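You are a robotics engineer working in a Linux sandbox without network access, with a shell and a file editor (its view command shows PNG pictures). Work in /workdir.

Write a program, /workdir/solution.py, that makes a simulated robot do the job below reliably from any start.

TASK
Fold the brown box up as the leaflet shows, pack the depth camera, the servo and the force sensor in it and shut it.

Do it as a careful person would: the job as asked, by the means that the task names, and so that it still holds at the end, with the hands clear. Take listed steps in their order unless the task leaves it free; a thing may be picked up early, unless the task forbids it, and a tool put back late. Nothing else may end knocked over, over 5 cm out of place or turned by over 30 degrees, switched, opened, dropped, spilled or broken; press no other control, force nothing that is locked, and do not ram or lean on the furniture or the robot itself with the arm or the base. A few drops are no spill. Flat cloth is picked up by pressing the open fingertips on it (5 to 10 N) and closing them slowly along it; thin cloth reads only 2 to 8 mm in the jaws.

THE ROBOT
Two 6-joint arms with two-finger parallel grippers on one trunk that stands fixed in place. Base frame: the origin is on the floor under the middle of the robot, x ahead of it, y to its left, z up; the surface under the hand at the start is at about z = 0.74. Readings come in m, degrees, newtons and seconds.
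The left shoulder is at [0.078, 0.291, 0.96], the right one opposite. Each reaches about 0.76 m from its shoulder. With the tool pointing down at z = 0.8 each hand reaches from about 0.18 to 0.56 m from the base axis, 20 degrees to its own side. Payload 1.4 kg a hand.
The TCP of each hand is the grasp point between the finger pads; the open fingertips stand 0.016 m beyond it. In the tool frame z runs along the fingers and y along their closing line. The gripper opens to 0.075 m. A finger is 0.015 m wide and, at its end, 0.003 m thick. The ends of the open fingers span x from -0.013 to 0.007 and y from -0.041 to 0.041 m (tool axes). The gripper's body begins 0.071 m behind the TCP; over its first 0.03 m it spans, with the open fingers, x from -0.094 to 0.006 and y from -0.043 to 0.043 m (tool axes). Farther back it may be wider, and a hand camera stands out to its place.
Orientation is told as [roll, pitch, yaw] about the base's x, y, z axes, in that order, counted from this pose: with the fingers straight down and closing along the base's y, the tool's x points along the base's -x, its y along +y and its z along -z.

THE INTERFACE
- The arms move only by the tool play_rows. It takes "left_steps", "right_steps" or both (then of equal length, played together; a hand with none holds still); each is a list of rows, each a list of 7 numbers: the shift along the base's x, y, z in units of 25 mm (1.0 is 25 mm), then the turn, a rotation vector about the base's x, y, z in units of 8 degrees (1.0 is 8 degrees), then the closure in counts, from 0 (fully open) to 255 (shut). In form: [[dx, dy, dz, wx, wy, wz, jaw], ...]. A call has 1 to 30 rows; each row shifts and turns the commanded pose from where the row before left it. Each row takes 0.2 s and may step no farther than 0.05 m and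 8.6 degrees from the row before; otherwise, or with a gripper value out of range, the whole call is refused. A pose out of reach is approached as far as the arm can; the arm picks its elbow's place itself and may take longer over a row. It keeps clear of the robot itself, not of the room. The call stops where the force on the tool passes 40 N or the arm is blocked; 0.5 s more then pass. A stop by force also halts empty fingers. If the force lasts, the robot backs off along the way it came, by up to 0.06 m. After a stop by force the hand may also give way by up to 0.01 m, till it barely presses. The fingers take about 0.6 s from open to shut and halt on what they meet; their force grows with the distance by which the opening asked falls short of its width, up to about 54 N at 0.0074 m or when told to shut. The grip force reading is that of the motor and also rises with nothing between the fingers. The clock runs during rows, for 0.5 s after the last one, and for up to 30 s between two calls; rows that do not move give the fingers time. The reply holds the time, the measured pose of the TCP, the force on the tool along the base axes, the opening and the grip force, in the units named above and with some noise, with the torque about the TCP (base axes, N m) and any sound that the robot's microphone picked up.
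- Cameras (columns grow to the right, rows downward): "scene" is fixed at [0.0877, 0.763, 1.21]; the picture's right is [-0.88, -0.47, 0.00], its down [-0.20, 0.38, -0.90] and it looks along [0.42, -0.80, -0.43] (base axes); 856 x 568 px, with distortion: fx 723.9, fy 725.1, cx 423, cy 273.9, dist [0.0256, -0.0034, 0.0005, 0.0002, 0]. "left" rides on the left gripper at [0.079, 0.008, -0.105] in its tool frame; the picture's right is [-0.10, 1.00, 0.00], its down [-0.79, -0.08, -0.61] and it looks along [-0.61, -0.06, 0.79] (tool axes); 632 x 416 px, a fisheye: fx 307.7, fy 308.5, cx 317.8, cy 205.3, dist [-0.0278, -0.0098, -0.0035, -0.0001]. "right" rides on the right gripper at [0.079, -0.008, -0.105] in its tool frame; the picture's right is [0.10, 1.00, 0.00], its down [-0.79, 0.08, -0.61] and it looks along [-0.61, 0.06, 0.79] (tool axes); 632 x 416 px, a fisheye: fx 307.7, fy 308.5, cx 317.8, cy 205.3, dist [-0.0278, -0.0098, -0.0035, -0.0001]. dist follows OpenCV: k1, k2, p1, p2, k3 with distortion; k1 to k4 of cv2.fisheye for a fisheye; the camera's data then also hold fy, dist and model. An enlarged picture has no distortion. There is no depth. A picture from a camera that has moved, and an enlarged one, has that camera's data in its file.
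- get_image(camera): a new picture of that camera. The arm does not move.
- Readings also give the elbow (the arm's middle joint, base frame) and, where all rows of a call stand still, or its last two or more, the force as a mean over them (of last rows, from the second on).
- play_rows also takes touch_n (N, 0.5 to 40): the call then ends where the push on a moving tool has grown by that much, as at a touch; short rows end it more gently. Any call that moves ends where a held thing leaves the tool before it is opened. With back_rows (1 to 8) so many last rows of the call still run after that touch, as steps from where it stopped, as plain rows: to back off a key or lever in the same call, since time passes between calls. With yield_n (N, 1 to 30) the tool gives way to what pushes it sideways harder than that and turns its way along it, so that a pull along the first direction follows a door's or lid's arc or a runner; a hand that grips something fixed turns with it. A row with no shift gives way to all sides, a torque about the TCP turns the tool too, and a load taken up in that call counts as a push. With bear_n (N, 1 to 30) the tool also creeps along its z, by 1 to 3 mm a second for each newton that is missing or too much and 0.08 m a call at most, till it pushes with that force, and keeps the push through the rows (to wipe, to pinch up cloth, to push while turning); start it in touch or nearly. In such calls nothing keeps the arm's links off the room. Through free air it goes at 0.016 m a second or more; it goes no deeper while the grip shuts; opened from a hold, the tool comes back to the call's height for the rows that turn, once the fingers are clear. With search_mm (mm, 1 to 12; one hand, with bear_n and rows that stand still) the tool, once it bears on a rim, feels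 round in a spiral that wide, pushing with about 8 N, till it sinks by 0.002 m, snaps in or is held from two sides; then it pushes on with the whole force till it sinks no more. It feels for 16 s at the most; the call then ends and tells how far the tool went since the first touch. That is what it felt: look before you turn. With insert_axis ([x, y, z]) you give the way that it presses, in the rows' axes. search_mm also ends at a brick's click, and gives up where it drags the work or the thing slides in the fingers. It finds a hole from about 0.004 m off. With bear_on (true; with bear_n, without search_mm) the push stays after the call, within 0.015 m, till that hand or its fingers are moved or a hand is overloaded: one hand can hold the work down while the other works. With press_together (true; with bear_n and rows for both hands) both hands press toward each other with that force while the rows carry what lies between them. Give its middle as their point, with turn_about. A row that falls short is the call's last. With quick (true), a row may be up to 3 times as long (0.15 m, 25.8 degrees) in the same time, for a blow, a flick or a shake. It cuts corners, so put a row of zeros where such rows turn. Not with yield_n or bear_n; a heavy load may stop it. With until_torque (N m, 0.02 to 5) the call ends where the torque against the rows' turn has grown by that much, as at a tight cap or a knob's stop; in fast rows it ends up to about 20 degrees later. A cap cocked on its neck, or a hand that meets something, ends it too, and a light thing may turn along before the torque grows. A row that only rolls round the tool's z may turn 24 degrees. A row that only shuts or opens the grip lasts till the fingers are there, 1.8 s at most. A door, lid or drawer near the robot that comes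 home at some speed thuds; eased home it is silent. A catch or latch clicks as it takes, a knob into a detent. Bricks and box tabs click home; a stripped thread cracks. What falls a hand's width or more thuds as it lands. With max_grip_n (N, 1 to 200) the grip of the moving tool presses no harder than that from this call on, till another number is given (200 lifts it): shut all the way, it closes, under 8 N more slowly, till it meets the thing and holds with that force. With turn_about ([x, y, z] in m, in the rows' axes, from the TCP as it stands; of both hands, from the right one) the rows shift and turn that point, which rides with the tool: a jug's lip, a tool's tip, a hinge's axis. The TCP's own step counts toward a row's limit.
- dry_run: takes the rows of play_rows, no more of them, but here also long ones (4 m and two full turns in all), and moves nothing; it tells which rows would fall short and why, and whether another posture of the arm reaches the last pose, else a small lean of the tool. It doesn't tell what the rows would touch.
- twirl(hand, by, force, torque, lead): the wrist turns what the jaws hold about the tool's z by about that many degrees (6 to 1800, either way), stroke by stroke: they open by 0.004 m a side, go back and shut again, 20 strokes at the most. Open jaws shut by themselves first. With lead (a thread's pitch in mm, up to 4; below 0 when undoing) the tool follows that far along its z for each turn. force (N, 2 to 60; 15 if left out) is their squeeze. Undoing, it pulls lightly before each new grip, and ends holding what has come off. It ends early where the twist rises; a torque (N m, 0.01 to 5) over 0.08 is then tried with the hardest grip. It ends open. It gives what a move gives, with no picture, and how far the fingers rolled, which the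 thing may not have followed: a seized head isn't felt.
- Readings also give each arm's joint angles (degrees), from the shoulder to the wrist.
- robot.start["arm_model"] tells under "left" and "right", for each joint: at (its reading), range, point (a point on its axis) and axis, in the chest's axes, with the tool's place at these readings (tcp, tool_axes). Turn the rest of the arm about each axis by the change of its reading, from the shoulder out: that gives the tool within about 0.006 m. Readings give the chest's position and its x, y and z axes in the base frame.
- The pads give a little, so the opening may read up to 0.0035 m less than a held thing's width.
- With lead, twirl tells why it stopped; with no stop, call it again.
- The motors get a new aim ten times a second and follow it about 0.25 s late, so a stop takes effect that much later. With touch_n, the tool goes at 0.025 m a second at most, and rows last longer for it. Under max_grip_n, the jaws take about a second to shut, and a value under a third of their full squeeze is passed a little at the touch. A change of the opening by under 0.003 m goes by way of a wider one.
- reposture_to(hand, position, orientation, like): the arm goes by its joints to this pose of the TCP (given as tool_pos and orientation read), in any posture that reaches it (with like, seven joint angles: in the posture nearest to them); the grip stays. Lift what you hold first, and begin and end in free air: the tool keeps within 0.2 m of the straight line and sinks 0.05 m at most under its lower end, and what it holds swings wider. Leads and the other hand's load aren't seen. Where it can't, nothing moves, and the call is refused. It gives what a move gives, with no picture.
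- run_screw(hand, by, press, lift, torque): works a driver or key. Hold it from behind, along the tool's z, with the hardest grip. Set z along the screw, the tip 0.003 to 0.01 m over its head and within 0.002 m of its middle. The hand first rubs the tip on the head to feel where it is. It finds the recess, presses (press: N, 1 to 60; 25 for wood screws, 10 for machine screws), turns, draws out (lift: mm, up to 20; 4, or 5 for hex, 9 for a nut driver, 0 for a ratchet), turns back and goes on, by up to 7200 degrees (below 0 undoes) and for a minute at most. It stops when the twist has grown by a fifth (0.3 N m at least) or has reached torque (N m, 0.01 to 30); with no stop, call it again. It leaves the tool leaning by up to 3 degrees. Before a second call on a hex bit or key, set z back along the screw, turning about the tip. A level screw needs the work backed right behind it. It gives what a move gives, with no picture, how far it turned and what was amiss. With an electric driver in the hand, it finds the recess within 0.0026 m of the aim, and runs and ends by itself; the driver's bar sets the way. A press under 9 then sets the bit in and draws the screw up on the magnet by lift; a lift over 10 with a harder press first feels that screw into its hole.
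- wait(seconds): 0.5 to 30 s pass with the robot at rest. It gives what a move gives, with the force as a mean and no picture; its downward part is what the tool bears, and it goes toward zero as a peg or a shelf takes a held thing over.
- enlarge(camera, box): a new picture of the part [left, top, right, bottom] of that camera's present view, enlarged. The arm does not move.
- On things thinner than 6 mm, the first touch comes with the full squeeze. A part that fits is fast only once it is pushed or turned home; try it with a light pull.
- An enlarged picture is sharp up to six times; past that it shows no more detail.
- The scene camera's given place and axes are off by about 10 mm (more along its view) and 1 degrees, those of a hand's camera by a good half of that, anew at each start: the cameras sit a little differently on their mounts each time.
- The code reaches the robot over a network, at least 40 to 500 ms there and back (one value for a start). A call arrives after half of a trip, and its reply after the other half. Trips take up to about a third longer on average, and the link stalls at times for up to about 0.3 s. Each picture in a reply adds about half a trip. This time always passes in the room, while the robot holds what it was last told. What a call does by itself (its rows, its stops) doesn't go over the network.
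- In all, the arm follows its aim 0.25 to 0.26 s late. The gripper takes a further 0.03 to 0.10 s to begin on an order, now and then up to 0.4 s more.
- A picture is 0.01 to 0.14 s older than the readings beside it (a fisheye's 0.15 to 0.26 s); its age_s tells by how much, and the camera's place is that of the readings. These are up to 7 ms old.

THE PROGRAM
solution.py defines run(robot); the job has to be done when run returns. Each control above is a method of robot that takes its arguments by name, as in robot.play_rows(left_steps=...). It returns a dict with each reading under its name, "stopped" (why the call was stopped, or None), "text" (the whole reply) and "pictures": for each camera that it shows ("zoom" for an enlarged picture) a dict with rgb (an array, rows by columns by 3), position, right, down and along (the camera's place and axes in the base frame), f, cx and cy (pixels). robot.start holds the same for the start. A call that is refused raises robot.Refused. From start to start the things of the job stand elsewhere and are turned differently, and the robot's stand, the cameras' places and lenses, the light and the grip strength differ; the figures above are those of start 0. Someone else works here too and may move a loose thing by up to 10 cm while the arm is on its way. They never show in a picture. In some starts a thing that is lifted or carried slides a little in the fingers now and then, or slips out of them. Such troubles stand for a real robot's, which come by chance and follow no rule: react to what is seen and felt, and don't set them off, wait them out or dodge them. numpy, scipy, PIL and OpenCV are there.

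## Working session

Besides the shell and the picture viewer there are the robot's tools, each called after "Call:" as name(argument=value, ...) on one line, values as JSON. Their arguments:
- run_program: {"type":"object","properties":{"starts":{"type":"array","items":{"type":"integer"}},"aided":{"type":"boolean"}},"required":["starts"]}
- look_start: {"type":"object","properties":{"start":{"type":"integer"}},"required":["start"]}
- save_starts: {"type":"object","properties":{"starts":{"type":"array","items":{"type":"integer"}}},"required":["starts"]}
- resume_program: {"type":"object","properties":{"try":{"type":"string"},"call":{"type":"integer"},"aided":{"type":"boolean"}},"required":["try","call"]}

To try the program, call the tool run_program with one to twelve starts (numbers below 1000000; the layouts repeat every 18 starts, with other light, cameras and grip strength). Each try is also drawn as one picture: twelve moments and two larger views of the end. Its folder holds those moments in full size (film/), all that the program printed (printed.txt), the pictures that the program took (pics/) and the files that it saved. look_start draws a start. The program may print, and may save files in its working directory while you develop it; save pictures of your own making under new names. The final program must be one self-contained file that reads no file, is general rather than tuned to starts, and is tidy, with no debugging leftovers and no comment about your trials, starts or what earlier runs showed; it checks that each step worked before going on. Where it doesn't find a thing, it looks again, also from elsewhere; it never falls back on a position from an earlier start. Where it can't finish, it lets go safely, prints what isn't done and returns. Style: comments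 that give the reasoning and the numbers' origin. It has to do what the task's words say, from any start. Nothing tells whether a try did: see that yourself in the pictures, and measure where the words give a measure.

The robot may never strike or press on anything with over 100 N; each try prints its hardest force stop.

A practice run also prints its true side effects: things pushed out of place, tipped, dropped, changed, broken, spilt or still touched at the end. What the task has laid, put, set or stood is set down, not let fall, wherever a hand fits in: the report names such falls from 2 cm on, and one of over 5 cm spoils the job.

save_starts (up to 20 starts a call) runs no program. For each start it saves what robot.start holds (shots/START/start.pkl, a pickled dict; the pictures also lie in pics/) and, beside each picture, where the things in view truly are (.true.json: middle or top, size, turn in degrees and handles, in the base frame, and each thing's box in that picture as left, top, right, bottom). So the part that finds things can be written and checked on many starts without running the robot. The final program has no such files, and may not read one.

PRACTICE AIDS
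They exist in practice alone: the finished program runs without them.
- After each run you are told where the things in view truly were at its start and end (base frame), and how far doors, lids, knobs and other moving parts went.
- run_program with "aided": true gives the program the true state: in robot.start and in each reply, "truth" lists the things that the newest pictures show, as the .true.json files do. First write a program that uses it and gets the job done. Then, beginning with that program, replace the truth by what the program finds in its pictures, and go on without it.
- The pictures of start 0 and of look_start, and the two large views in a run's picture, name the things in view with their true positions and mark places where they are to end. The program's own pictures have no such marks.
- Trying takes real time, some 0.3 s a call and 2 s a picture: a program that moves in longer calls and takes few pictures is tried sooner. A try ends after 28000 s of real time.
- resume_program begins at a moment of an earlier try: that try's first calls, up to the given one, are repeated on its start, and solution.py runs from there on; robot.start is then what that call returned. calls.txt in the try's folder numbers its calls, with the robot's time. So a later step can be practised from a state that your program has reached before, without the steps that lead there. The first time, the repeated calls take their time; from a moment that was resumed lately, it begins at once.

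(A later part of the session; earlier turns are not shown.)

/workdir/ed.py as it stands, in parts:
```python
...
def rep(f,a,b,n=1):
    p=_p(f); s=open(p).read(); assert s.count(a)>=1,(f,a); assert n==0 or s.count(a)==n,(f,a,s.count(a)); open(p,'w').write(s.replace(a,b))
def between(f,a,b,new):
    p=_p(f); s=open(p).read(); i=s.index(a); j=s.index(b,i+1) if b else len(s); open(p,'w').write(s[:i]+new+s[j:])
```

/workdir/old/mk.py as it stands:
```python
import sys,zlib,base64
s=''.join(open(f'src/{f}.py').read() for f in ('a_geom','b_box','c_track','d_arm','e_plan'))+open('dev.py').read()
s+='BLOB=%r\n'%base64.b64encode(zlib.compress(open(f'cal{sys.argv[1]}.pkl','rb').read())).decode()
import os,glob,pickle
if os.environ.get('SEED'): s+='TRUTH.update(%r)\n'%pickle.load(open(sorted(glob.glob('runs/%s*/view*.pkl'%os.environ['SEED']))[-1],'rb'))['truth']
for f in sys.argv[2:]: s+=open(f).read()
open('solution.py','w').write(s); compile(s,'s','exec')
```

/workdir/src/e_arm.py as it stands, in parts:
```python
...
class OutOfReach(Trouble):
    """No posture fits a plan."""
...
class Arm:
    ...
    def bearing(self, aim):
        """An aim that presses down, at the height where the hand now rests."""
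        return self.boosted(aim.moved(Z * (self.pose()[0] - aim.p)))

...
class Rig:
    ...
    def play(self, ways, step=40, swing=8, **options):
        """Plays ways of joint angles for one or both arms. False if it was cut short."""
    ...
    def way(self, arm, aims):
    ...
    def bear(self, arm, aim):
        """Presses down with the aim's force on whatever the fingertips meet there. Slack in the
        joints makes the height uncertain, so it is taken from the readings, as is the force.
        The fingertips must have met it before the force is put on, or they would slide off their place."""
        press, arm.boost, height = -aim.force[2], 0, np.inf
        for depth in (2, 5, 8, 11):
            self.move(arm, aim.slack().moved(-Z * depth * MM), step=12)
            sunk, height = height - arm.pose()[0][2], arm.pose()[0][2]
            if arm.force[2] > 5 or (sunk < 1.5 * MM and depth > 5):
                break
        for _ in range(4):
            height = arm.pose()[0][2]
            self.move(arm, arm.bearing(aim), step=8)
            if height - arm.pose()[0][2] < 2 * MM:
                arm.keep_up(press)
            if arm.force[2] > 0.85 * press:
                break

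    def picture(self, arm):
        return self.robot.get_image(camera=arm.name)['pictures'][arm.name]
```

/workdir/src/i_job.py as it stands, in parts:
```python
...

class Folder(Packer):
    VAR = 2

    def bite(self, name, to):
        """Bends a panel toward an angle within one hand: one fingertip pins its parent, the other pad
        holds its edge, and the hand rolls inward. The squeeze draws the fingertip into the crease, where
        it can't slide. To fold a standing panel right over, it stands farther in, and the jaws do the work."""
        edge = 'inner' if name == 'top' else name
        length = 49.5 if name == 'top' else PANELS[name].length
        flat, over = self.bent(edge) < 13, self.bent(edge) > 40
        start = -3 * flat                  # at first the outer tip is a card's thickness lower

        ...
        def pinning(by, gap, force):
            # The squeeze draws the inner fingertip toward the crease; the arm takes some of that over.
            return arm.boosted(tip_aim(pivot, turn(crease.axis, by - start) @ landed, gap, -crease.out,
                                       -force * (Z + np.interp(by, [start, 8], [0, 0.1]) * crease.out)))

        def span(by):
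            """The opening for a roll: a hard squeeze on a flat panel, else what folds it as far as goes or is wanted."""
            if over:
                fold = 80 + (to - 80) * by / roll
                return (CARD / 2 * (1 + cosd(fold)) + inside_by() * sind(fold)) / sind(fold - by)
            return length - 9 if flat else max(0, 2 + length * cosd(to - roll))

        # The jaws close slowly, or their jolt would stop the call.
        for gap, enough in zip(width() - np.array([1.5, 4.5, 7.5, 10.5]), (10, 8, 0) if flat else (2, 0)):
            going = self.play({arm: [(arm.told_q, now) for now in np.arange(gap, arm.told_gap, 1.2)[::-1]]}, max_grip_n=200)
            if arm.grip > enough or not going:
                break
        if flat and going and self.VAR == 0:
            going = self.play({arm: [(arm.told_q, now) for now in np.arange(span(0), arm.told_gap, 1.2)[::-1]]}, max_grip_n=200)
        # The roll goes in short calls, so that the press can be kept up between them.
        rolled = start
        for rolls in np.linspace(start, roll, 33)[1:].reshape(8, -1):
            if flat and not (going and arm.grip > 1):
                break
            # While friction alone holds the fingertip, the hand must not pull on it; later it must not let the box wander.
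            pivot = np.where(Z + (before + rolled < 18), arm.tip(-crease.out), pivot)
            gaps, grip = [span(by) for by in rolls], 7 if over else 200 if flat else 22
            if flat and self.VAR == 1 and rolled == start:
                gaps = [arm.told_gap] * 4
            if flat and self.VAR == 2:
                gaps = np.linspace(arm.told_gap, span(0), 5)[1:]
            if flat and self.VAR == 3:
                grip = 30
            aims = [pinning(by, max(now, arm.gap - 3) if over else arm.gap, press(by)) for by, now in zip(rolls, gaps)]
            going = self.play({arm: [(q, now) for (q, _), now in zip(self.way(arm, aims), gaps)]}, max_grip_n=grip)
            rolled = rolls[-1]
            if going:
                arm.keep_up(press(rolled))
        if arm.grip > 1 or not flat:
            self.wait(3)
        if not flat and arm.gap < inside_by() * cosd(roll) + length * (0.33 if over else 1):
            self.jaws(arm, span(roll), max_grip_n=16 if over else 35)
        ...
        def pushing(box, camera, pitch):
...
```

```bash
cd /workdir && V=1 FROM=204 TO=216 ./lg 069_start37 20 200;  V=1 FROM=172 TO=184 ./lg 069_start37 20 200; V=1 FROM=240 TO=252 ./lg 069_start39 20 200; V=1 FROM=372 TO=384 ./lg 069_start40 20 200; V=1 FROM=326 TO=338 ./lg 069_start36 20 200; V=1 FROM=60 TO=125 ./lg 069_start39 70 160
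```

```text
069_start37/log.txt
 204    . settle l [116 -0 25] [-1 1 -3] g 58.2 0 
 206    . bear l [117 -2 2] [-1 1 2] g 58.2 0 
 207    . bear l [117 -1 -0] [-2 2 9] g 57.7 0 
 208    . bear l [119 1 -1] [2 -2 17] g 57.8 0 
 209    . bear l [118 0 -2] [-2 2 20] g 57.8 0 
 210 TEXT stopped in row 2 (left hand): the force on the tool passed its limit at 40 N (the readings are from after the stop); the commanded pose is now the measured one []
 210   resync left play [10.8 11.2 7.8] 6.7
 210    . bite l [117 -0 0] [-1 1 23] g 55.7 0 
 213    . leave l [128 2 71] [-1 0 -2] g 74.9 0 
 213   use look_across left [30 25] [1 37 86.1] 0s
 215    . travel l [158 0 69] [4 -3 -2] g 74.9 0 
 216   use look_across left [-90 0] [0.1 26.6 99] 0s
069_start37/log.txt
 172    . bear l [-114 -46 2] [-1 0 2] g 57.8 0 
 173    . bear l [-115 -46 -0] [-6 2 4] g 57.8 0 
 174    . bear l [-114 -45 -1] [-8 3 8] g 57.9 0 
 175    . bear l [-115 -49 -4] [-4 1 21] g 57.3 0 
 178    . bite l [-114 -50 -4] [-1 -0 21] g 49.7 7 
 179    . bite l [-115 -49 -4] [-1 -0 20] g 47.6 8 
 180 TEXT stopped in row 2 (left hand): the force on the tool passed its limit at 40 N (the readings are from after the stop); the commanded pose is now the measured one []
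 180   resync left play [21.8 -18.3 18.7] 6.4
 180    . bite l [-121 -47 -0] [4 -1 4] g 58.4 0 
 183    . leave l [-127 -51 70] [-8 2 -1] g 75.2 0 
 183   use look_across left [30 0] [13.3 3.5 34] 0s
069_start39/log.txt
 240    . settle l [116 1 26] [1 -1 -0] g 57.8 0 
 241    . bear l [118 -1 2] [0 1 2] g 57.8 0 
 242    . bear l [117 -0 0] [0 1 7] g 57.5 0 
 244    . bear l [119 0 -1] [2 2 19] g 57.2 0 
 247    . bite l [118 0 -1] [1 1 19] g 48.6 9 
 248 TEXT stopped in row 3 (left hand): the force on the tool passed its limit at 40 N (the readings are from after the stop); the commanded pose is now the measured one []
 248   resync left play [12.5 10.5 10] 4.4
 248    . bite l [118 0 1] [1 0 19] g 55.6 10 
069_start40/log.txt
 372   look 43 L 148/150 [395 68 -175] [-11 -3 0] 
 373    . settle l [-0 -142 25] [-4 1 1] g 62.3 0 
 376    . bear l [0 -142 1] [-0 -1 3] g 62.3 0 
 377    . bear l [-0 -141 -0] [-1 1 8] g 62.3 0 
 378    . bear l [-1 -144 -2] [2 -3 18] g 61.9 0 
 379    . bear l [-0 -144 -3] [2 -2 23] g 61.9 0 
 380 TEXT stopped in row 3 (left hand): the force on the tool passed its limit at 40 N (the readings are from after the stop); the commanded pose is now the measured one []
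 380   resync left play [-8.3 -15.2 13.7] 5.4
 380    . bite l [-1 -141 -1] [1 -3 23] g 58.9 1 
 383    . leave l [-2 -151 69] [1 -0 -2] g 74.8 0 
 383   use look_across left [30 -25] [1 33.8 49.4] 0s
069_start36/log.txt
 327    . bear r [19 263 1] [-0 0 2] g 49.5 0 
 328    . bear r [19 263 -1] [1 -1 7] g 49.5 0 
 330    . bear r [19 265 -3] [3 2 23] g 49.5 0 
 333    . bite r [18 262 -2] [-1 1 20] g 39.9 6 
 334 TEXT stopped in row 3 (right hand): the force on the tool passed its limit at 40 N (the readings are from after the stop); the commanded pose is now the measured one []
 334   resync right play [-7 15.8 15] 5.6
 334    . bite r [19 262 0] [-1 2 21] g 37.2 2 
069_start39/log.txt
  70    . travel l [-80 -361 223] [3 2 2] g 74.8 0 
  74    . travel r [7 226 55] [-1 -1 3] g 0 44 
  79    . travel l [5 -150 53] [3 -1 -1] g 0.2 44 
  80   look 17 L 158/160 [330 56 -156] [-6 -5 -1] 
  83 TEXT None [left hand out of reach, approached as far as the arm can: row 4 (row 4: the arm would meet the robot's body; short by 0.005 m and 0.0 degrees)]
  83   resync left play [-2.5 0.3 16.6] 0.9
  83    . bear l [2 -147 17] [1 1 3] g 0.2 44 
  84 TEXT None [left hand out of reach, approached as far as the arm can: row 1 (row 1: the arm would meet the robot's body; short by 0.01 m and 0.0 degrees)]
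  84   resync left play [-1.2 -0.1 19.6] 0.6
  84    . bear l [1 -146 17] [0 1 3] g 0.2 43 
  85 TEXT None [left hand out of reach, approached as far as the arm can: row 1 (row 1: the arm would meet the robot's body; short by 0.011 m and 0.0 degrees)]
  85   resync left play [-1.3 -0.1 22.6] 0.6
  85    . bear l [1 -146 17] [-0 1 2] g 0.2 44 
  86 TEXT None [left hand out of reach, approached as far as the arm can: row 1 (row 1: the arm would meet the robot's body; short by 0.006 m and 2.0 degrees)]
  86   resync left play [7.8 -11.6 5.1] 3.9
  86    . bear l [1 -146 17] [2 -0 -1] g 0.2 44 
  87 TEXT None [left hand out of reach, approached as far as the arm can: row 1 (row 1: the arm would meet the robot's body; short by 0.006 m and 1.0 degrees)]
  87   resync left play [8.9 -12.4 5.7] 4.2
  87    . bear l [1 -147 17] [2 0 -1] g 0.2 43 
  88 TEXT None [left hand out of reach, approached as far as the arm can: row 1 (row 1: the arm would meet the robot's body; short by 0.006 m and 1.0 degrees)]
  88   resync left play [10.1 -13.2 6.4] 4.5
  88    . bear l [1 -147 17] [1 -0 -1] g 0.2 44 
  89 TEXT None [left hand out of reach, approached as far as the arm can: row 1 (row 1: the arm would meet the robot's body; short by 0.007 m and 2.0 degrees)]
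  89   resync left play [11.2 -14 7.1] 4.6
  89    . bear l [1 -147 17] [2 -0 0] g 0.2 44 
  91    . bear r [3 226 3] [-0 -0 2] g 0 44 
  92    . bear r [2 226 2] [-4 -2 9] g 0 43 
  94    . bear r [3 226 1] [1 1 14] g 0 44 
  95 TEXT None [left hand out of reach, approached as far as the arm can: row 2 (row 2: the arm would meet the robot's body; short by 0.005 m and 1.0 degrees)]
  95   resync left play [-19.1 -17.3 3.4] 6.3
  95   resync right play [-2.5 19.9 6.6] 5.7
  95    . drag l [-5 -150 16] [-2 0 2] g 0.2 44 r [3 229 0] [-3 1 12] g 0 43 
  97    . drag l [-45 -154 11] [-3 0 2] g 0.2 43 r [3 232 -1] [-8 6 26] g 0 44 
  98    . drag l [-50 -154 4] [-3 -0 4] g 0.2 44 r [3 232 -1] [-7 6 26] g 0 44 
  99    . drag l [-48 -155 -1] [-6 4 35] g 0.2 44 r [1 233 -0] [-11 3 18] g 0 44 
 101 TEXT stopped in row 3 (left hand): the force on the tool passed its limit at 49 N (the readings are from after the stop); the commanded pose is now the mea
 101   resync left play [-13.8 -5 12.9] 2
 101   resync right play [-31.5 3.9 -4] 8.1
 101    . drag l [-49 -153 2] [1 4 20] g 0.3 3 r [1 231 2] [3 3 5] g 0 44 
 103 TEXT stopped in row 6 (left hand): the force on the tool passed its limit at 45 N (the readings are from after the stop); the commanded pose is now the mea
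 103   resync left play [-40.3 -8.1 8.1] 8.8
 103   resync right play [-13.9 -0.5 -3.4] 3.2
 103    . drag l [-49 -153 2] [1 1 16] g 0.3 0 r [-20 244 4] [3 1 -0] g 0 44 
 106 TEXT stopped in row 11 (left hand): the force on the tool passed its limit at 42 N (the readings are from after the stop); the commanded pose is now the me
 106   resync left play [-77.2 -11.5 4.8] 17.9
 106   resync right play [-1 -0.5 1.3] 0.6
 106    . drag l [-51 -153 2] [3 -0 8] g 0.2 0 r [-23 242 5] [-0 0 -0] g 0 44 
 109 TEXT stopped in row 14 (left hand): the force on the tool passed its limit at 41 N (the readings are from after the stop); the commanded pose is now the me
 109   resync left play [-96.2 -13.6 3.5] 22.2
 109   resync right play [4.9 -0.8 2.8] 1.5
 109    . drag l [-59 -151 2] [2 -0 6] g 0.2 0 r [-18 240 3] [-0 -1 4] g 0 44 
 113 TEXT stopped in row 12 (left hand): the force on the tool passed its limit at 46 N (the readings are from after the stop); the commanded pose is now the me
 113   resync left play [-88.7 -12.3 4.8] 21.3
 113   resync right play [13.2 2.1 7.7] 2.8
 113    . drag l [-65 -150 2] [3 -0 7] g 0.2 0 r [-19 239 2] [-1 -1 6] g 0 44 
 116 TEXT stopped in row 12 (left hand): the force on the tool passed its limit at 46 N (the readings are from after the stop); the commanded pose is now the me
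 116   resync left play [-87 -12.6 6.5] 21.1
 116   resync right play [21.1 4.1 10.8] 5.2
 116    . drag l [-65 -150 2] [-0 -0 7] g 0.2 0 r [-19 239 2] [0 -1 7] g 0 43 
 118    . drag l [-70 -147 59] [-0 0 -2] g 0.2 0 r [-18 239 57] [1 -1 -3] g 0 43 
 119   look 18 L 161/163 [337 58 -157] [-5 -5 -0] 
 119   look 19 R 138/140 [336 59 -157] [-6 -4 0] 
 119 DRAG
 119   use drag left [-145 0 0] [1.5 35.2 35.5] 0s
 119   use drag right [225 0 15] [0 35.3 56.4] 0s
 124    . travel l [-72 -362 220] [0 0 -1] g 0.2 0 
```

```bash
cd /workdir && cat src/h_carry.py src/f_plan.py
```

```text
# ---------------------------------------------------------------- moving the things and the blank
def laid(points, place):
    """2-D points of the flat blank, or of a thing, when it lies at place (x, y, yaw)."""
    return points[:, :2] @ rot(Z * place[2])[:2, :2].T + place[:2]


class Packer(Worker):
    GRIP = 30          # N: ample for things of 0.1 kg, and gentle on them

    def work_place(self, borne):
        """Where the blank is best worked on: straight across the robot, where both arms reach all its
        creases, as far as the leaflet allows, and so that the table bears those of its points (mm) that are pressed on."""
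        now = self.tracker.x[Tracker.PLACE]
        ideal = np.array([0.41, -0.07 * np.sign(np.cos(now[2])), np.rint(now[2] / np.pi) * np.pi])
        borne = np.array([*mirrored([(92, -120), (92, 69), (0, 170)]), *borne]) * MM
        foot = self.leaflet[self.leaflet[:, 2] < TABLE + 0.01, :2]

        def cost(off):
            room = norm(laid(RIM_AT, ideal + off)[:, None] - foot).min(initial=1) / MM
            return (((off / [0.03, 0.06, 0.25]) ** 2).sum() + max(0, 30 - room) / 3
                    + max(0, 12 - self.on_table(laid(borne, ideal + off)).min()) / 3)

        return ideal + min(np.mgrid[-0.05:0.11:17j, -0.14:0.14:15j, -0.8:0.8:21j].reshape(3, -1).T, key=cost)

    def drag_way(self):
        """The blank's places on its way to the work place. It is drawn off the leaflet before it turns."""
        now, part = self.tracker.x[Tracker.PLACE], np.linspace(0, 1, 9)[:, None]
        return now + (self.place - now) * part ** [0.7 if self.place[0] < now[0] else 1.3, 1, 1.2]

    def off_place(self):
        """How far (mm) the box's ends are from where they are to be."""
        ends = np.array([(0, -0.1), (0, 0.2)])
        return norm(laid(ends, self.place) - laid(ends, self.tracker.x[Tracker.PLACE])).max() / MM

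    def drag(self):
        """Slides the box to its work place under the fingertips of both hands, which grip the card
        better than the card grips the table. The farther apart they stand, the better they turn it."""
        press, box, ways, places = 15, self.box, {}, self.drag_way()
        turns = np.degrees(places[:, 2] - places[4, 2])
        ahead = (-35, -15, 0) if self.angle('front') > 5 else (-100,) if self.bent('inner') > 3 else (-145, -95)

        def path(v):
            return np.array([[*laid(np.array([(0, v * MM)]), place)[0], box.t[0][2] + CARD * MM] for place in places])

        for arm, spots in zip(self.roles(), (ahead, (225, 195, 160))):
            def plan(_, v, yaw, lean):
                return [tip_aim(at, turn(Z, by) @ leaning(arm, path(v)[4], yaw, lean), 0) for at, by in zip(path(v), turns)]

            options = [(4 * rank + 0.1 * abs(lean - 15) + 0.02 * abs(yaw), arm, (v, yaw, lean))
                       for rank, v in enumerate(spots) if self.on_table(path(v)).min() > 12
                       for yaw in (0, 45, -45, 90, -90) for lean in (0, 15, 25, 35)]
            ways[arm] = self.choose(plan, options).aims(box)
        self.park(self.roles()[0])
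        for arm in self.roles()[::-1]:
            self.travel(arm, ways[arm][0].moved(Z * 0.05))
        self.look(arm)
        if norm(self.box.t[0] - box.t[0]) > 0.015:
            return
        for arm, aims in ways.items():
            arm.pressing = True
            self.bear(arm, aims[0].pushing(-press * Z))
        # The hands are soft sideways: each is told a pull, which grows as long as it lags.
        pulls, starts = {arm: 0.45 * press for arm in ways}, {arm: arm.tip() for arm in ways}
        for k in np.minimum(range(1, len(places) + 2), len(places) - 1):
            ahead = {arm: unit(aims[k].at - aims[k - 1].at) for arm, aims in ways.items()}
            self.play({arm: self.way(arm, [arm.bearing(aims[k].pushing(pulls[arm] * ahead[arm] - press * Z))])
                       for arm, aims in ways.items()}, step=8)
            for arm, aims in ways.items():
                lag = (aims[k].at - aims[0].at - arm.tip() + starts[arm]) @ ahead[arm] / MM + 4
                pulls[arm] = np.clip(pulls[arm] + 0.15 * lag, 0, 0.85 * press)
                arm.keep_up(press)
        self.play({arm: [(arm.q, 0)] + self.way(arm, [Aim(*arm.pose(), 0).moved(Z * 0.06)]) for arm in ways}, step=15)
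        for arm in ways:
            arm.pressing = False
            self.look(arm)

    def roles(self):
        """The arm on the side of the front wall, and the one on the side of the lid."""
        return self.arms if self.box.R[0][1, 1] < 0 else self.arms[::-1]

    def in_the_way(self, name, at):
        """Whether a thing at a point would be swept by the blank, or hinder the fingers round it."""
        room = np.array([norm(laid(EDGE_AT, place) - at[:2]).min() for place in self.drag_way()]) / MM - THINGS[name][0][0]
        return room[-1] < 35 or room[1:].min() < min(15, room[0]) or inside(
            laid(np.array(mirrored([(90, -160), (90, 270)])) * MM, self.place), at[:2])

    def set_aside(self, name):
        """Puts a thing on the nearest free spot that is within easy reach."""
        at = self.things[name]
        others = np.vstack([self.leaflet[:, :2]] + [place[:2] for other, place in self.things.items() if other != name])
        foot, spots = self.arms[int(at[1] < 0)].chain.point[0][:2], []
        for spot in sorted(np.mgrid[0.28:0.55:0.02, -0.5:0.51:0.02].reshape(2, -1).T, key=lambda spot: norm(spot - at[:2])):
            if (len(spots) < 3 and norm(spot - foot) < 0.44 and self.on_table(spot) > 60
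                    and norm(others - spot).min(initial=1) > 0.095
                    and not any(self.in_the_way(name, spot + off) for off in ring(15)[::12])):
                spots.append(spot)
        turns = np.radians([0, 40, -40, 80, -80])
        self.carry(name, [(abs(by), lambda box, spot=spot, by=by: np.r_[spot, box.t[0][2], self.things[name][2] + by])
                          for spot in spots for by in turns])

    def pack(self, name):
        """The camera lies along the back wall, the other two side by side before it: that leaves
        room for the fingers round each, and for the wings and the flap along the walls."""
        box = self.box
        if name == 'depth camera':
            u, v = 0, 33
        else:
            across = {other: box.local(np.r_[place[:2], TABLE])[0] for other, place in self.things.items()}
            mate = ({'servo', 'force sensor'} - {name}).pop()
            u, v = np.copysign(39, -across[mate] if self.packed(mate) else across[name] - across.get(mate, 0)), -13
        turns = np.radians(range(0, 360, 45 if name == 'force sensor' else 180))
        try:
            self.carry(name, [(0, lambda box, by=by: np.r_[box.point('base', [u, v, CARD]), box.state[5] + by]) for by in turns])
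        except OutOfReach:
            self.set_aside(name)

    def packed(self, name):
        """Whether a thing was last seen inside the walls, clear of the wings' and the flap's way."""
        return name in self.things and (np.abs(self.box.local(thing_points(name, self.things[name]))[:, :2] - [0, 2]) < [80, 56]).all()

    def see_thing(self, view, name, near):
        """Notes where a view shows a thing, sought within 14 cm of a point."""
        place = Map(self.tracker, [view], near[:2], (0.14, 0.14), 2 * MM).find_thing(name)
        if place is None:
            self.things.pop(name, None)
            raise Trouble(f'the {name} is not where it was expected')
        self.things[name] = place

    def carry(self, name, goals):
        """Picks a thing up and sets it down at one of goals: (cost, function of the box that gives x, y, z, yaw)."""
        (long, wide), rough = THINGS[name][0], self.things[name]

        def plan(box, yaw, pitch, goal):
            place, to = self.things[name], goal(box)
            own = rough[2] + (place[2] - rough[2] + np.pi / 2) % np.pi - np.pi / 2
            R = facing(rot(Z * own) @ turn(Z, yaw) @ Y, 1, 0, pitch)
            low = (6 + 6 * sind(abs(pitch))) * MM          # the fingertips stay above any card
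            take = tip_aim(np.r_[place[:2], box.t[0][2] + low], R, min(OPEN, 2 * wide + 26))
            leave = tip_aim(to[:3] + Z * low, rot(Z * (to[3] - own)) @ R, 2 * wide + 9)
            return [take.slack(OPEN).moved(-R[:, 2] * 0.07), take, leave.moved(Z * 0.055), leave]

        yaws = [(0, yaw) for yaw in range(0, 360, 30)] if long == wide else [
            (0.4 * abs(off), side + off) for side in (0, 180) for off in (0, 15, -15)]
        if name == 'servo':
            yaws += [(cost + 12, yaw + 90) for cost, yaw in yaws]
        arm = self.arms[int(rough[1] < 0)]
        action = self.choose(plan, [(cost + extra + 0.15 * abs(pitch), arm, (yaw, pitch, goal)) for cost, yaw in yaws
                                    for pitch in (0, 15, 30, 40, 47, -15, -30) for extra, goal in goals], [name])
        self.park(self.other(arm))
        self.travel(arm, action.aims(self.box)[0])
        view = self.view(arm)
        self.see_thing(view, name, rough)
        if norm(self.things[name][:2] - rough[:2]) > 0.025:
            return
        hover, take, over, leave = action.aims(self.box)
        way = self.carry_way(arm, name, take, leave)
        self.settle(arm, hover, 1.5)
        if not self.move(arm, take, step=10, touch_n=15):
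            self.move(arm, hover)
            raise Trouble(f'the fingers met something on their way to the {name}')
        self.jaws(arm, 0, max_grip_n=self.GRIP)
        held = 1.2 * wide < arm.gap < 62 and self.play({arm: way}, step=20) and arm.gap > 1.2 * wide
        if held:
            # The box may have been moved meanwhile; if it can't be seen past the thing, it is taken to be where it was.
            self.tracker.loosen()
            self.tracker.follow(self.view(arm))
            over, leave = action.aims(self.box)[2:]
            self.settle(arm, leave.slack(0).moved(Z * (arm.pose()[0][2] - leave.p[2])), 1.5)
            self.move(arm, leave.slack(0).moved(-Z * 2 * MM), step=10, touch_n=12)
        elif arm.gap > 1.2 * wide:
            self.move(arm, Aim(*arm.pose(), 0).moved(Z * (take.p[2] - arm.pose()[0][2])), step=10, touch_n=12)
        here = Aim(*arm.pose(), min(OPEN, arm.gap + 11))
        self.jaws(arm, here.gap)
        self.play({arm: [(loose_joints(arm, here.moved(Z * up), arm.q), gap)
                         for up, gap in ((0.025, here.gap), (0.05, here.gap), (0.09, OPEN))]}, step=15)
        view = self.view(arm)
        self.tracker.loosen()
        self.tracker.follow(view)
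        self.see_thing(view, name, here.p)

    def carry_way(self, arm, name, take, leave):
        """A way for a held thing that stays as low as it can and over the table, in case it
        slips: straight, or round either end of the raised lid."""
        box, points, balls = self.box, self.obstacles([name]), self.other_balls(arm)
        first = arm.joints(take, home_joints(arm, take))
        reach = np.array(THINGS[name][0]) * MM + 0.012
        own = rot(Z * self.things[name][2])
        whole = np.degrees(rotvec(leave.R @ take.R.T)[2])
        # Beside the lid the hand is narrowest with its jaws closing across the box.
        narrow = np.degrees(box.state[5] - np.arctan2(take.R[1, 1], take.R[0, 1]))
        narrow = (narrow - whole / 2 + 90) % 180 - 90 + whole / 2
        start, end = box.local(take.at)[1], box.local(leave.at)[1]

        def by_way_of(u):
            corners = [np.r_[box.point('base', [u, v, 0])[:2], narrow] for v in (min(start, 200), end) if u]
            corners = [np.r_[take.at[:2], 0], *corners, np.r_[leave.at[:2], whole]]
            stops = [corners[0]] + [stop for a, b in zip(corners, corners[1:])
                                    for stop in np.linspace(a, b, int(norm((b - a) / [0.02, 0.02, 12])) + 2)[1:]]
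            q, lifts, aims, cost = first, [], [], 0
            for x, y, by in stops:
                aims.append(tip_aim(np.array([x, y, take.at[2]]), turn(Z, by) @ take.R, leave.gap))
                under = (np.abs((points - aims[-1].at) @ turn(Z, by) @ own)[:, :2] < reach).all(1)
                lift = points[under, 2].max(initial=TABLE + 4 * MM) - TABLE + 0.018
                for lift in np.arange(lift, lift + 0.2, 0.02):
                    q = loose_joints(arm, aims[-1].moved(Z * lift), q)
                    if self.clearance(arm, q, leave.gap, points, balls) > 3:
                        break
                lifts.append(lift)
                cost += 0.02 + lift + 0.3 * (self.on_table(np.array([x, y])) < 15)
            way = [(first + arm.lead, 0)]
            for k, aim in enumerate(aims):
                way.append((loose_joints(arm, aim.moved(Z * max(lifts[max(0, k - 2):k + 3])), way[-1][0]), 0))
            return cost, way

        ways = []
        for u in (0, 150, -150):
            with suppress(OutOfReach):
                ways.append(by_way_of(u))
        if not ways:
            raise OutOfReach(f'the {name} cannot be carried there')
        return min(ways, key=lambda rated: rated[0])[1]


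# ---------------------------------------------------------------- choosing postures
def hand_distance(p, R, gap, points):
    """About how far (mm) points are from a hand. Its shape is taken from pictures of it."""
    x, y, z = ((points - p) @ R).T / MM
    back = TIP / MM - z                                  # counted from the fingertips
    beside = np.abs(y) - gap / 2                         # counted from the pads
    thick = np.interp(back, [0, 35, 52, 66], [3.5, 12, 22, 33])
    finger = np.max([-back, back - 88, x - 6, (-6 - back - x) * 0.7, -88 - x, -beside, (beside - thick) * 0.9], 0)
    rail = np.max([80 - back, back - 108, x - 6, -94 - x, np.abs(y) - 46], 0)
    motor = np.max([100 - back, back - 230, np.hypot(x + 46, y) - 32], 0)
    camera = np.max([np.abs(back - 148) - 17, x - 104, -40 - x, np.abs(y) - 20], 0)
    return np.min([finger, rail, motor, camera], 0)


def hand_corners(p, R, gap):
    """The corners of a hand that can come lowest, other than the fingertips."""
    corners = [(x, s * y, 16 - back) for s in (1, -1) for x, y, back in (
        (6, gap / 2 + 33, 66), (-85, gap / 2 + 33, 66), (-50, gap / 2 + 15, 45), (104, 20, 148), (90, 20, 131))]
    return p + np.array(corners) * MM @ R.T


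def facing(closing, camera=1, roll=0.0, pitch=0.0):
    """Tool axes: fingers down and closing along the level way closing, the camera to its left
    (1) or right (-1). pitch leans the hand toward its camera, roll then leans it toward closing."""
    x = camera * cross(Z, closing)
    R = np.transpose([x, cross(-Z, x), -Z])
    return turn(cross(Z, closing), roll) @ turn(cross(Z, x), pitch) @ R


def home_joints(arm, aim):
    """A first guess of the joint angles for an aim."""
    reach = aim.p - 0.17 * aim.R[:, 2] - 0.044 * aim.R[:, 0] - arm.chain.point[0]
    heading = np.arctan2(reach[1], reach[0])
    x = rot(-Z * heading) @ aim.R[:, 0]
    return np.array([-heading, 0.7, 1.1, 1.0, 1.57, np.arctan2(-x[1], -x[0] - 0.5 * x[2])])


def arm_balls(arm, q):
    """Balls (middles, radii) that hold a hand, its camera and its forearm."""
    p, R, _, joints = arm.chain.forward(q)
    hand = np.array([(0, 8, 10), (-15, 35, 39), (-44, 90, 56), (-44, 150, 60), (88, 148, 22)]) * MM
    middles = [p + R @ [x, 0, TIP - back] for x, back, _ in hand] + [joints[4]]
    middles += [joints[3] + (joints[2] - joints[3]) * part for part in (0, 0.3, 0.6, 1)]
    return np.array(middles), np.r_[hand[:, 2], 0.058, 0.072, 0.05, 0.06, 0.06]


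def apart(balls, others):
    return (norm(balls[0][:, None] - others[0]) - balls[1][:, None] - others[1]).min(initial=1) / MM


def off_trunk(p, R):
    """By how much (mm) the wrist and the camera keep out of the space that the robot guards round its trunk."""
    wrist, camera = p + R @ [-0.044, 0, -0.169], p + R @ [0.088, 0, -0.132]
    return min(wrist[0] - np.interp(wrist[2], [0.96, 1], [0.25, 0.19]), camera[0] - 0.16) / MM


def box_points(shape, skip=()):
    use = ~np.isin(EDGE_PANEL, [PANELS[name].index for name in skip if name in PANELS])
    return np.einsum('nij,nj->ni', shape.R[EDGE_PANEL[use]], EDGE_AT[use]) + shape.t[EDGE_PANEL[use]]


def thing_points(name, place):
    """Points round the top of a thing that lies at place (x, y, yaw)."""
    long, wide = THINGS[name][0]
    rim = ring(long) if long == wide else np.clip(ring(60), [-long * MM, -wide * MM], [long * MM, wide * MM])
    return np.c_[rim, np.full(len(rim), 0.02)] @ rot(Z * place[2]).T + [*place[:2], TABLE]


class Crease:
    """Axes at a panel's crease, fixed to its parent: out from the crease, along it, and up."""

    def __init__(self, shape, name):
        panel = PANELS[name]
        R, t = shape.R[panel.parent.index], shape.t[panel.parent.index]
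        self.at, self.out, self.up = R @ panel.at + t, R @ panel.out, R[:, 2]
        self.axis = R @ panel.axis
        self.angle, self.length = shape.angle[panel.index], panel.length

    def point(self, out, up, along=0.0):
        return self.at + (out * self.out + up * self.up + along * self.axis) * MM


def sind(degrees):
    return np.sin(np.radians(degrees))


def cosd(degrees):
    return np.cos(np.radians(degrees))


def loose_joints(arm, aim, near=None):
    """Joint angles for a pose in passing: where it is out of reach, the hand leans toward the arm's foot."""
    tip = aim.p + aim.R[:, 2] * TIP
    about = unit(cross(Z, arm.chain.point[0] - tip))
    for lean in range(0, 70, 5):
        R = turn(about, lean) @ aim.R
        eased = Aim(tip - R[:, 2] * TIP, R, aim.gap)
        q = arm.joints(eased, home_joints(arm, eased) if near is None else near)
        if q is not None and q[2] > 0.6 and q[3] < arm.chain.range[3, 1] - 0.04:
            return np.clip(q, *(arm.chain.range + [0.03, -0.03]).T)
    raise OutOfReach(f'the {arm.name} arm cannot reach its place')


def joint_line(stops, gap):
    """A way straight through postures, in steps of 7 degrees at the most."""
    way = []
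    for a, b in zip(stops, stops[1:]):
        way += [(q, gap) for q in np.linspace(a, b, int(np.abs(b - a).max() / 0.12) + 2)[1:]]
    return way


def leaning(arm, point, yaw, lean):
    """Tool axes for a hand over point: turned by yaw from its easiest bearing, and leaning toward its arm's foot."""
    home = unit((arm.chain.point[0] - point) * [1, 1, 0])
    return turn(cross(Z, home), lean) @ turn(Z, yaw) @ facing(cross(home, Z))


NO_BALLS = np.zeros((0, 3)), np.zeros(0)


class Action:
    """A plan with the arm and the settings that were chosen for it."""

    def __init__(self, arm, plan, settings, postures):
        self.arm, self.plan, self.settings, self.postures = arm, plan, settings, postures

    def aims(self, box):
        return self.plan(box, *self.settings)

    def balls(self):
        middles, radii = zip(*[arm_balls(self.arm, q) for q in self.postures])
        return np.vstack(middles), np.hstack(radii)
```

```bash
cd /workdir && python3 - <<'E'
from ed import *
rep('i_job', '''class Folder(Packer):
    VAR = 2

''', '''class Folder(Packer):
''')
rep('i_job', '''        if flat and going and self.VAR == 0:
            going = self.play({arm: [(arm.told_q, now) for now in np.arange(span(0), arm.told_gap, 1.2)[::-1]]}, max_grip_n=200)
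''', '')
between('i_job', "            gaps, grip = [span(by) for by in rolls]", "            aims = [pinning(by, max(now", '''            gaps, grip = [span(by) for by in rolls], 7 if over else 30 if flat else 22
''')
rep('i_job', "np.array([1.5, 4.5, 7.5, 10.5]), (10, 8, 0)", "np.array([1.5, 4.8, 8.1]), (10, 8, 0)")
rep('e_arm', '''            if arm.force[2] > 0.85 * press:
                break
''', '''            if arm.force[2] > 0.85 * press:
                break
        if arm.force[2] < 0.3 * press:
            raise OutOfReach(f'the {arm.name} hand does not come to bear on the box')
''')
rep('h_carry', '''            self.play({arm: self.way(arm, [arm.bearing(aims[k].pushing(pulls[arm] * ahead[arm] - press * Z))])
                       for arm, aims in ways.items()}, step=8)
''', '''            if not self.play({arm: self.way(arm, [arm.bearing(aims[k].pushing(pulls[arm] * ahead[arm] - press * Z))])
                              for arm, aims in ways.items()}, step=8):
                break
''')
E
cat ed.py; sed -n 78,108p src/i_job.py; cat dev.py; cat mk.py; V=1 FROM=50 TO=72 ./lg 069_start39 70 160 | grep use
```

```text
def _p(f):
    f=f if '.' in f else f+'.py'
    return '/workdir/'+(f if f.startswith(('dev','fake','off')) else 'src/'+f)
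def rep(f,a,b,n=1):
    p=_p(f); s=open(p).read(); assert s.count(a)>=1,(f,a); assert n==0 or s.count(a)==n,(f,a,s.count(a)); open(p,'w').write(s.replace(a,b))
def between(f,a,b,new):
    p=_p(f); s=open(p).read(); i=s.index(a); j=s.index(b,i+1) if b else len(s); open(p,'w').write(s[:i]+new+s[j:])
            return arm.boosted(tip_aim(pivot, turn(crease.axis, by - start) @ landed, gap, -crease.out,
                                       -force * (Z + np.interp(by, [start, 8], [0, 0.1]) * crease.out)))

        def span(by):
            """The opening for a roll: a hard squeeze on a flat panel, else what folds it as far as goes or is wanted."""
            if over:
                fold = 80 + (to - 80) * by / roll
                return (CARD / 2 * (1 + cosd(fold)) + inside_by() * sind(fold)) / sind(fold - by)
            return length - 9 if flat else max(0, 2 + length * cosd(to - roll))

        # The jaws close slowly, or their jolt would stop the call.
        for gap, enough in zip(width() - np.array([1.5, 4.8, 8.1]), (10, 8, 0) if flat else (2, 0)):
            going = self.play({arm: [(arm.told_q, now) for now in np.arange(gap, arm.told_gap, 1.2)[::-1]]}, max_grip_n=200)
            if arm.grip > enough or not going:
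                break
        # The roll goes in short calls, so that the press can be kept up between them.
        rolled = start
        for rolls in np.linspace(start, roll, 33)[1:].reshape(8, -1):
            if flat and not (going and arm.grip > 1):
                break
            # While friction alone holds the fingertip, the hand must not pull on it; later it must not let the box wander.
            pivot = np.where(Z + (before + rolled < 18), arm.tip(-crease.out), pivot)
            gaps, grip = [span(by) for by in rolls], 7 if over else 30 if flat else 22
            aims = [pinning(by, max(now, arm.gap - 3) if over else arm.gap, press(by)) for by, now in zip(rolls, gaps)]
            going = self.play({arm: [(q, now) for (q, _), now in zip(self.way(arm, aims), gaps)]}, max_grip_n=grip)
            rolled = rolls[-1]
            if going:
                arm.keep_up(press(rolled))
        if arm.grip > 1 or not flat:
            self.wait(3)
        if not flat and arm.gap < inside_by() * cosd(roll) + length * (0.33 if over else 1):

# ======== development helpers (not part of the final program)
import pickle,zlib,base64,sys,time,traceback
LOG=open('log.txt','w'); TRUTH={}; DEV=dict(clock=0,n=0,job=None)
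NAMES={'front wall':'front','wall top':'top','inner wall':'inner','back wall':'back','lid':'lid','lid flap':'flap'}
for _s,_n in ((1,'right'),(-1,'left')):
    for _a,_b in (('side','side'),('front ear','front ear'),('back ear','back ear'),('lid wing','wing')): NAMES[_n+' '+_a]=(_b,_s)
def _r(x):
    if isinstance(x,(float,np.floating)): return '%g'%round(float(x),1)
    if isinstance(x,(tuple,list,np.ndarray)): return '['+' '.join(_r(y) for y in x)+']'
    return getattr(x,'name',None) or ('f' if callable(x) else str(x))
def log(*a): print('%4d'%DEV['clock'],*[_r(x) for x in a],file=LOG,flush=True)
def tag(n): return n[:2] if isinstance(n,str) else ''.join(w[0] for w in n[0].split())+'+-'[n[1]<0]
def wrap(cls,name):
    def deco(f):
        old=getattr(cls,name); setattr(cls,name,lambda self,*a,**k:f(old,self,*a,**k))
    return deco
def true_angles(): return ' '.join('%s=%.0f'%(tag(n),TRUTH[k]['now']) for k,n in NAMES.items() if k in TRUTH and abs(TRUTH[k]['now']-TRUTH[k].get('was',0))>1.5)
@wrap(Rig,'take')
def _(old,self,reply):
    for t in TRUTH.values(): t['old']=1; t['was']=t.get('now')
    for t in reply.get('truth',[]):
        k=t['name'].replace('brown box ',''); TRUTH[k]=dict(t,old=0,was=TRUTH.get(k,{}).get('now',0))
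    if 'clock' not in reply: return reply
    DEV['clock']=reply['clock']; DEV['reply']=reply
    extra=[l[:200] for l in reply.get('text','').split('\n') if l and not l.startswith(('left_','right_','clock','chest','stops so far','stopped in','left joints allow','right joints allow','picture'))]
    if reply.get('stopped') or (extra and not reply.get('pictures')): log('TEXT',reply.get('stopped'),extra)
    return old(self,reply)
@wrap(Rig,'play')
def _(old,self,ways,*a,**k):
    r=old(self,ways,*a,**k); f=sys._getframe(2)
    while f.f_code.co_name in('move','jaws','<lambda>','_'): f=f.f_back
    log('   .',f.f_code.co_name,*[x for m in ways for x in (m.name[0],self.box.local(m.tip()).round(),m.force.round(),'g',m.gap,round(m.grip))],true_angles()); return r
@wrap(Arm,'resync')
def _(old,self):
    if hasattr(self,'told_p'): log('  resync',self,sys._getframe(2).f_code.co_name,(self.read_p-self.told_p)*1e3,np.degrees(norm(rotvec(self.read_R@self.told_R.T))))
    old(self)
@wrap(Rig,'picture')
def _(old,self,arm):
    reply=self.take(self.robot.get_image(camera=arm.name)); P=reply['pictures'][arm.name]; DEV['n']+=1; P['n']=DEV['n']; return P
@wrap(View,'__init__')
def _(old,self,*a): old(self,*a); self.args=a
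@wrap(Tracker,'follow')
def _(old,self,*views):
    view=views[-1]; x,cov=self.x.copy(),self.cov.copy(); ok=old(self,*views); y=self.x if ok else view.last[0]; n=view.args[1]['n']; S=Shape(y[self.BOX])
    pickle.dump(dict(args=view.args,more=[v.args for v in views[:-1]],x=x,cov=cov,truth=TRUTH),open('view%03d.pkl'%n,'wb')); s=''
    for k,nm in NAMES.items():
        a=S.angle[PANELS[nm].index]; t=TRUTH.get(k); c=self.crease(nm); off=t and not t['old'] and abs(t['now']-a)>3
        if off or np.sqrt(cov[c,c])>.06 or abs(y[c]-x[c])>.04: s+=' %s=%.0f'%(tag(nm),a)+('/%.0f%s'%(t['now'],'?'*t['old']+'!'*bool(off)) if t else '')
    b=TRUTH.get('brown box'); e=np.r_[(y[self.PLACE][:2]-b['centre'][:2])*1e3,(np.degrees(y[self.PLACE][2])-b['yaw']+180)%360-180].round() if b else ''
    log('  look',n,'LR'[view.eye],','.join('%d/%d'%(v.last[2][v.last[3]].sum(),v.last[3].sum()) for v in views)+('' if ok else ' FAIL'),(y[self.PLACE]*[1e3,1e3,57.3]).round(),e,s); return ok
@wrap(Map,'find_thing')
def _(old,self,name):
    p=old(self,name); t=TRUTH.get(name)
    if len(self.views)==1: pickle.dump(dict(args=self.views[0].args,x=DEV['job'].tracker.x,cov=DEV['job'].tracker.cov,truth=TRUTH),open('view%03d.pkl'%self.views[0].args[1]['n'],'wb'))
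    log('  thing',DEV['n'],name,'%.2f'%self.score,None if p is None else (p*[1e3,1e3,57.3]).round(),'' if p is None or not t else np.r_[(p[:2]-t['centre'][:2])*1e3,(np.degrees(p[2])-t['yaw']+90)%180-90].round()); return p
@wrap(Worker,'choose')
def _(old,self,plan,*a,**k):
    t=time.process_time(); r=old(self,plan,*a,**k); log('  use',plan.__qualname__.split('.')[1],r.arm,r.settings,self.rated,'%.0fs'%(time.process_time()-t)); return r
for _n in 'survey drag set_aside pack bite push_ear square_side raise_front crease_top roll_over latch raise_back shut press_again recover'.split():
    @wrap(Job,_n)
    def _(old,self,*a,**k):
        log(old.__name__.upper(),*a); save(self)
        try: return old(self,*a,**k)
        except Exception as e: log('TROUBLE',old.__name__,repr(e),[f.name for f in traceback.extract_tb(e.__traceback__) if f.name not in('_','<lambda>')][1:]); raise
KEEP='casts leaflet edge things place folding clicks'.split()
def save(job):
    T=job.tracker; pickle.dump(dict(stage=DEV['stage'],start=DEV['start'],x=T.x,cov=T.cov,fixed=T.fixed,unhidden={e:np.packbits(m>0,axis=1) for e,m in T.unhidden.items()},job={k:getattr(job,k) for k in KEEP if hasattr(job,k)},truth=TRUTH,arms=[(a.told_gap,a.pressing,a.spots) for a in job.arms],clock=DEV['clock']),open('state_%d.pkl'%DEV['clock'],'wb'))
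def experiment(job): pass
def run(robot):
    FIRST='lay_out'
    if STATE:
        D=pickle.loads(zlib.decompress(base64.b64decode(STATE[min(STATE,key=lambda c,t=robot.wait(seconds=.5)['clock']:abs(c+1-t))]))); FIRST=D['stage']; job=Job(robot,D['start']); T=job.tracker
        T.x,T.cov,T.unhidden=D['x'],D['cov'],{e:np.float32(m if m.shape[1]>200 else np.unpackbits(m,axis=1)) for e,m in D['unhidden'].items()}; job.__dict__.update(D['job']); T.fixed=D.get('fixed',LATCHED if job.clicks else {}); TRUTH.update(D['truth'])
        job.wait(.5)
        for a,d in zip(job.arms,D['arms']): a.told_gap,a.pressing,a.spots=(*d,None)[:3]; a.resync()
        start=D['start']
    else:
        job=Job(robot,robot.start); start=dict(robot.start,pictures={k:{a:b for a,b in P.items() if a!='rgb'} for k,P in robot.start['pictures'].items()})
    DEV['job']=job; names='lay_out sides ears front_wall inner_wall wings back_wall contents lid end'.split()
    try:
        DEV.update(stage=FIRST,start=start)
        if experiment(job): return
        for n in names[names.index(FIRST):]:
            T=job.tracker; log('STAGE',n,float(DEV['clock']))
            DEV.update(stage=n,start=start); save(job)
            if n==LAST: break
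            getattr(job,n)()
            if n=='lay_out': log('PLACE',job.place*[1e3,1e3,57.3],'edge',job.edge[0]*100,job.edge[1]*1e3)
        if LAST=='end': job.let_go(); job.park(*job.arms); log('DONE')
    except Exception as e: log('EXC',getattr(job,'undone',''),repr(e),['%s:%d'%(f.name,f.lineno) for f in traceback.extract_tb(e.__traceback__) if f.name not in('_','<lambda>')][-4:])
# mk.py final | mk.py [LAST] | mk.py LAST RUN_startN CLOCK [RUN_startN CLOCK ...]  (dev build; stops before stage LAST; resumes from the saved state that fits)
import sys,zlib,base64,glob,pickle,os
s=''.join(open(f).read() for f in sorted(glob.glob('src/*.py'))); a=sys.argv[1:]
if a[:1]!=['final']:
    st={}
    for run,t in zip(a[1::2],a[2::2]):
        raw=open(f'runs/{run}/state_{t}.pkl','rb').read(); c=pickle.loads(raw)['clock']; st[c]=base64.b64encode(zlib.compress(raw)).decode()
        print(run,'resume call',[l.split()[0] for l in open(f'runs/{run}/calls.txt') if l[0].isdigit() and float(l.split()[1])<=c+.12][-1])
    s+=open('dev.py').read()+'STATE,LAST=%r,%r\n'%(st,a[0] if a else 'end')
    if os.environ.get('X'): s+=open(os.environ['X']).read()
open('solution.py','w').write(s); compile(s,'s','exec')
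  51   use drag left [-145 45 15] [0.9 23.5 14.5] 0s
  51   use drag right [225 0 15] [0 35.4 56.4] 0s
```

```bash
cd /workdir
python3 mk.py && (python3 fake.py 6 | tail -3)
```

```text
6 clock 1137 cpu 34 LIMIT 0 TRUNK 0 aside 0
```

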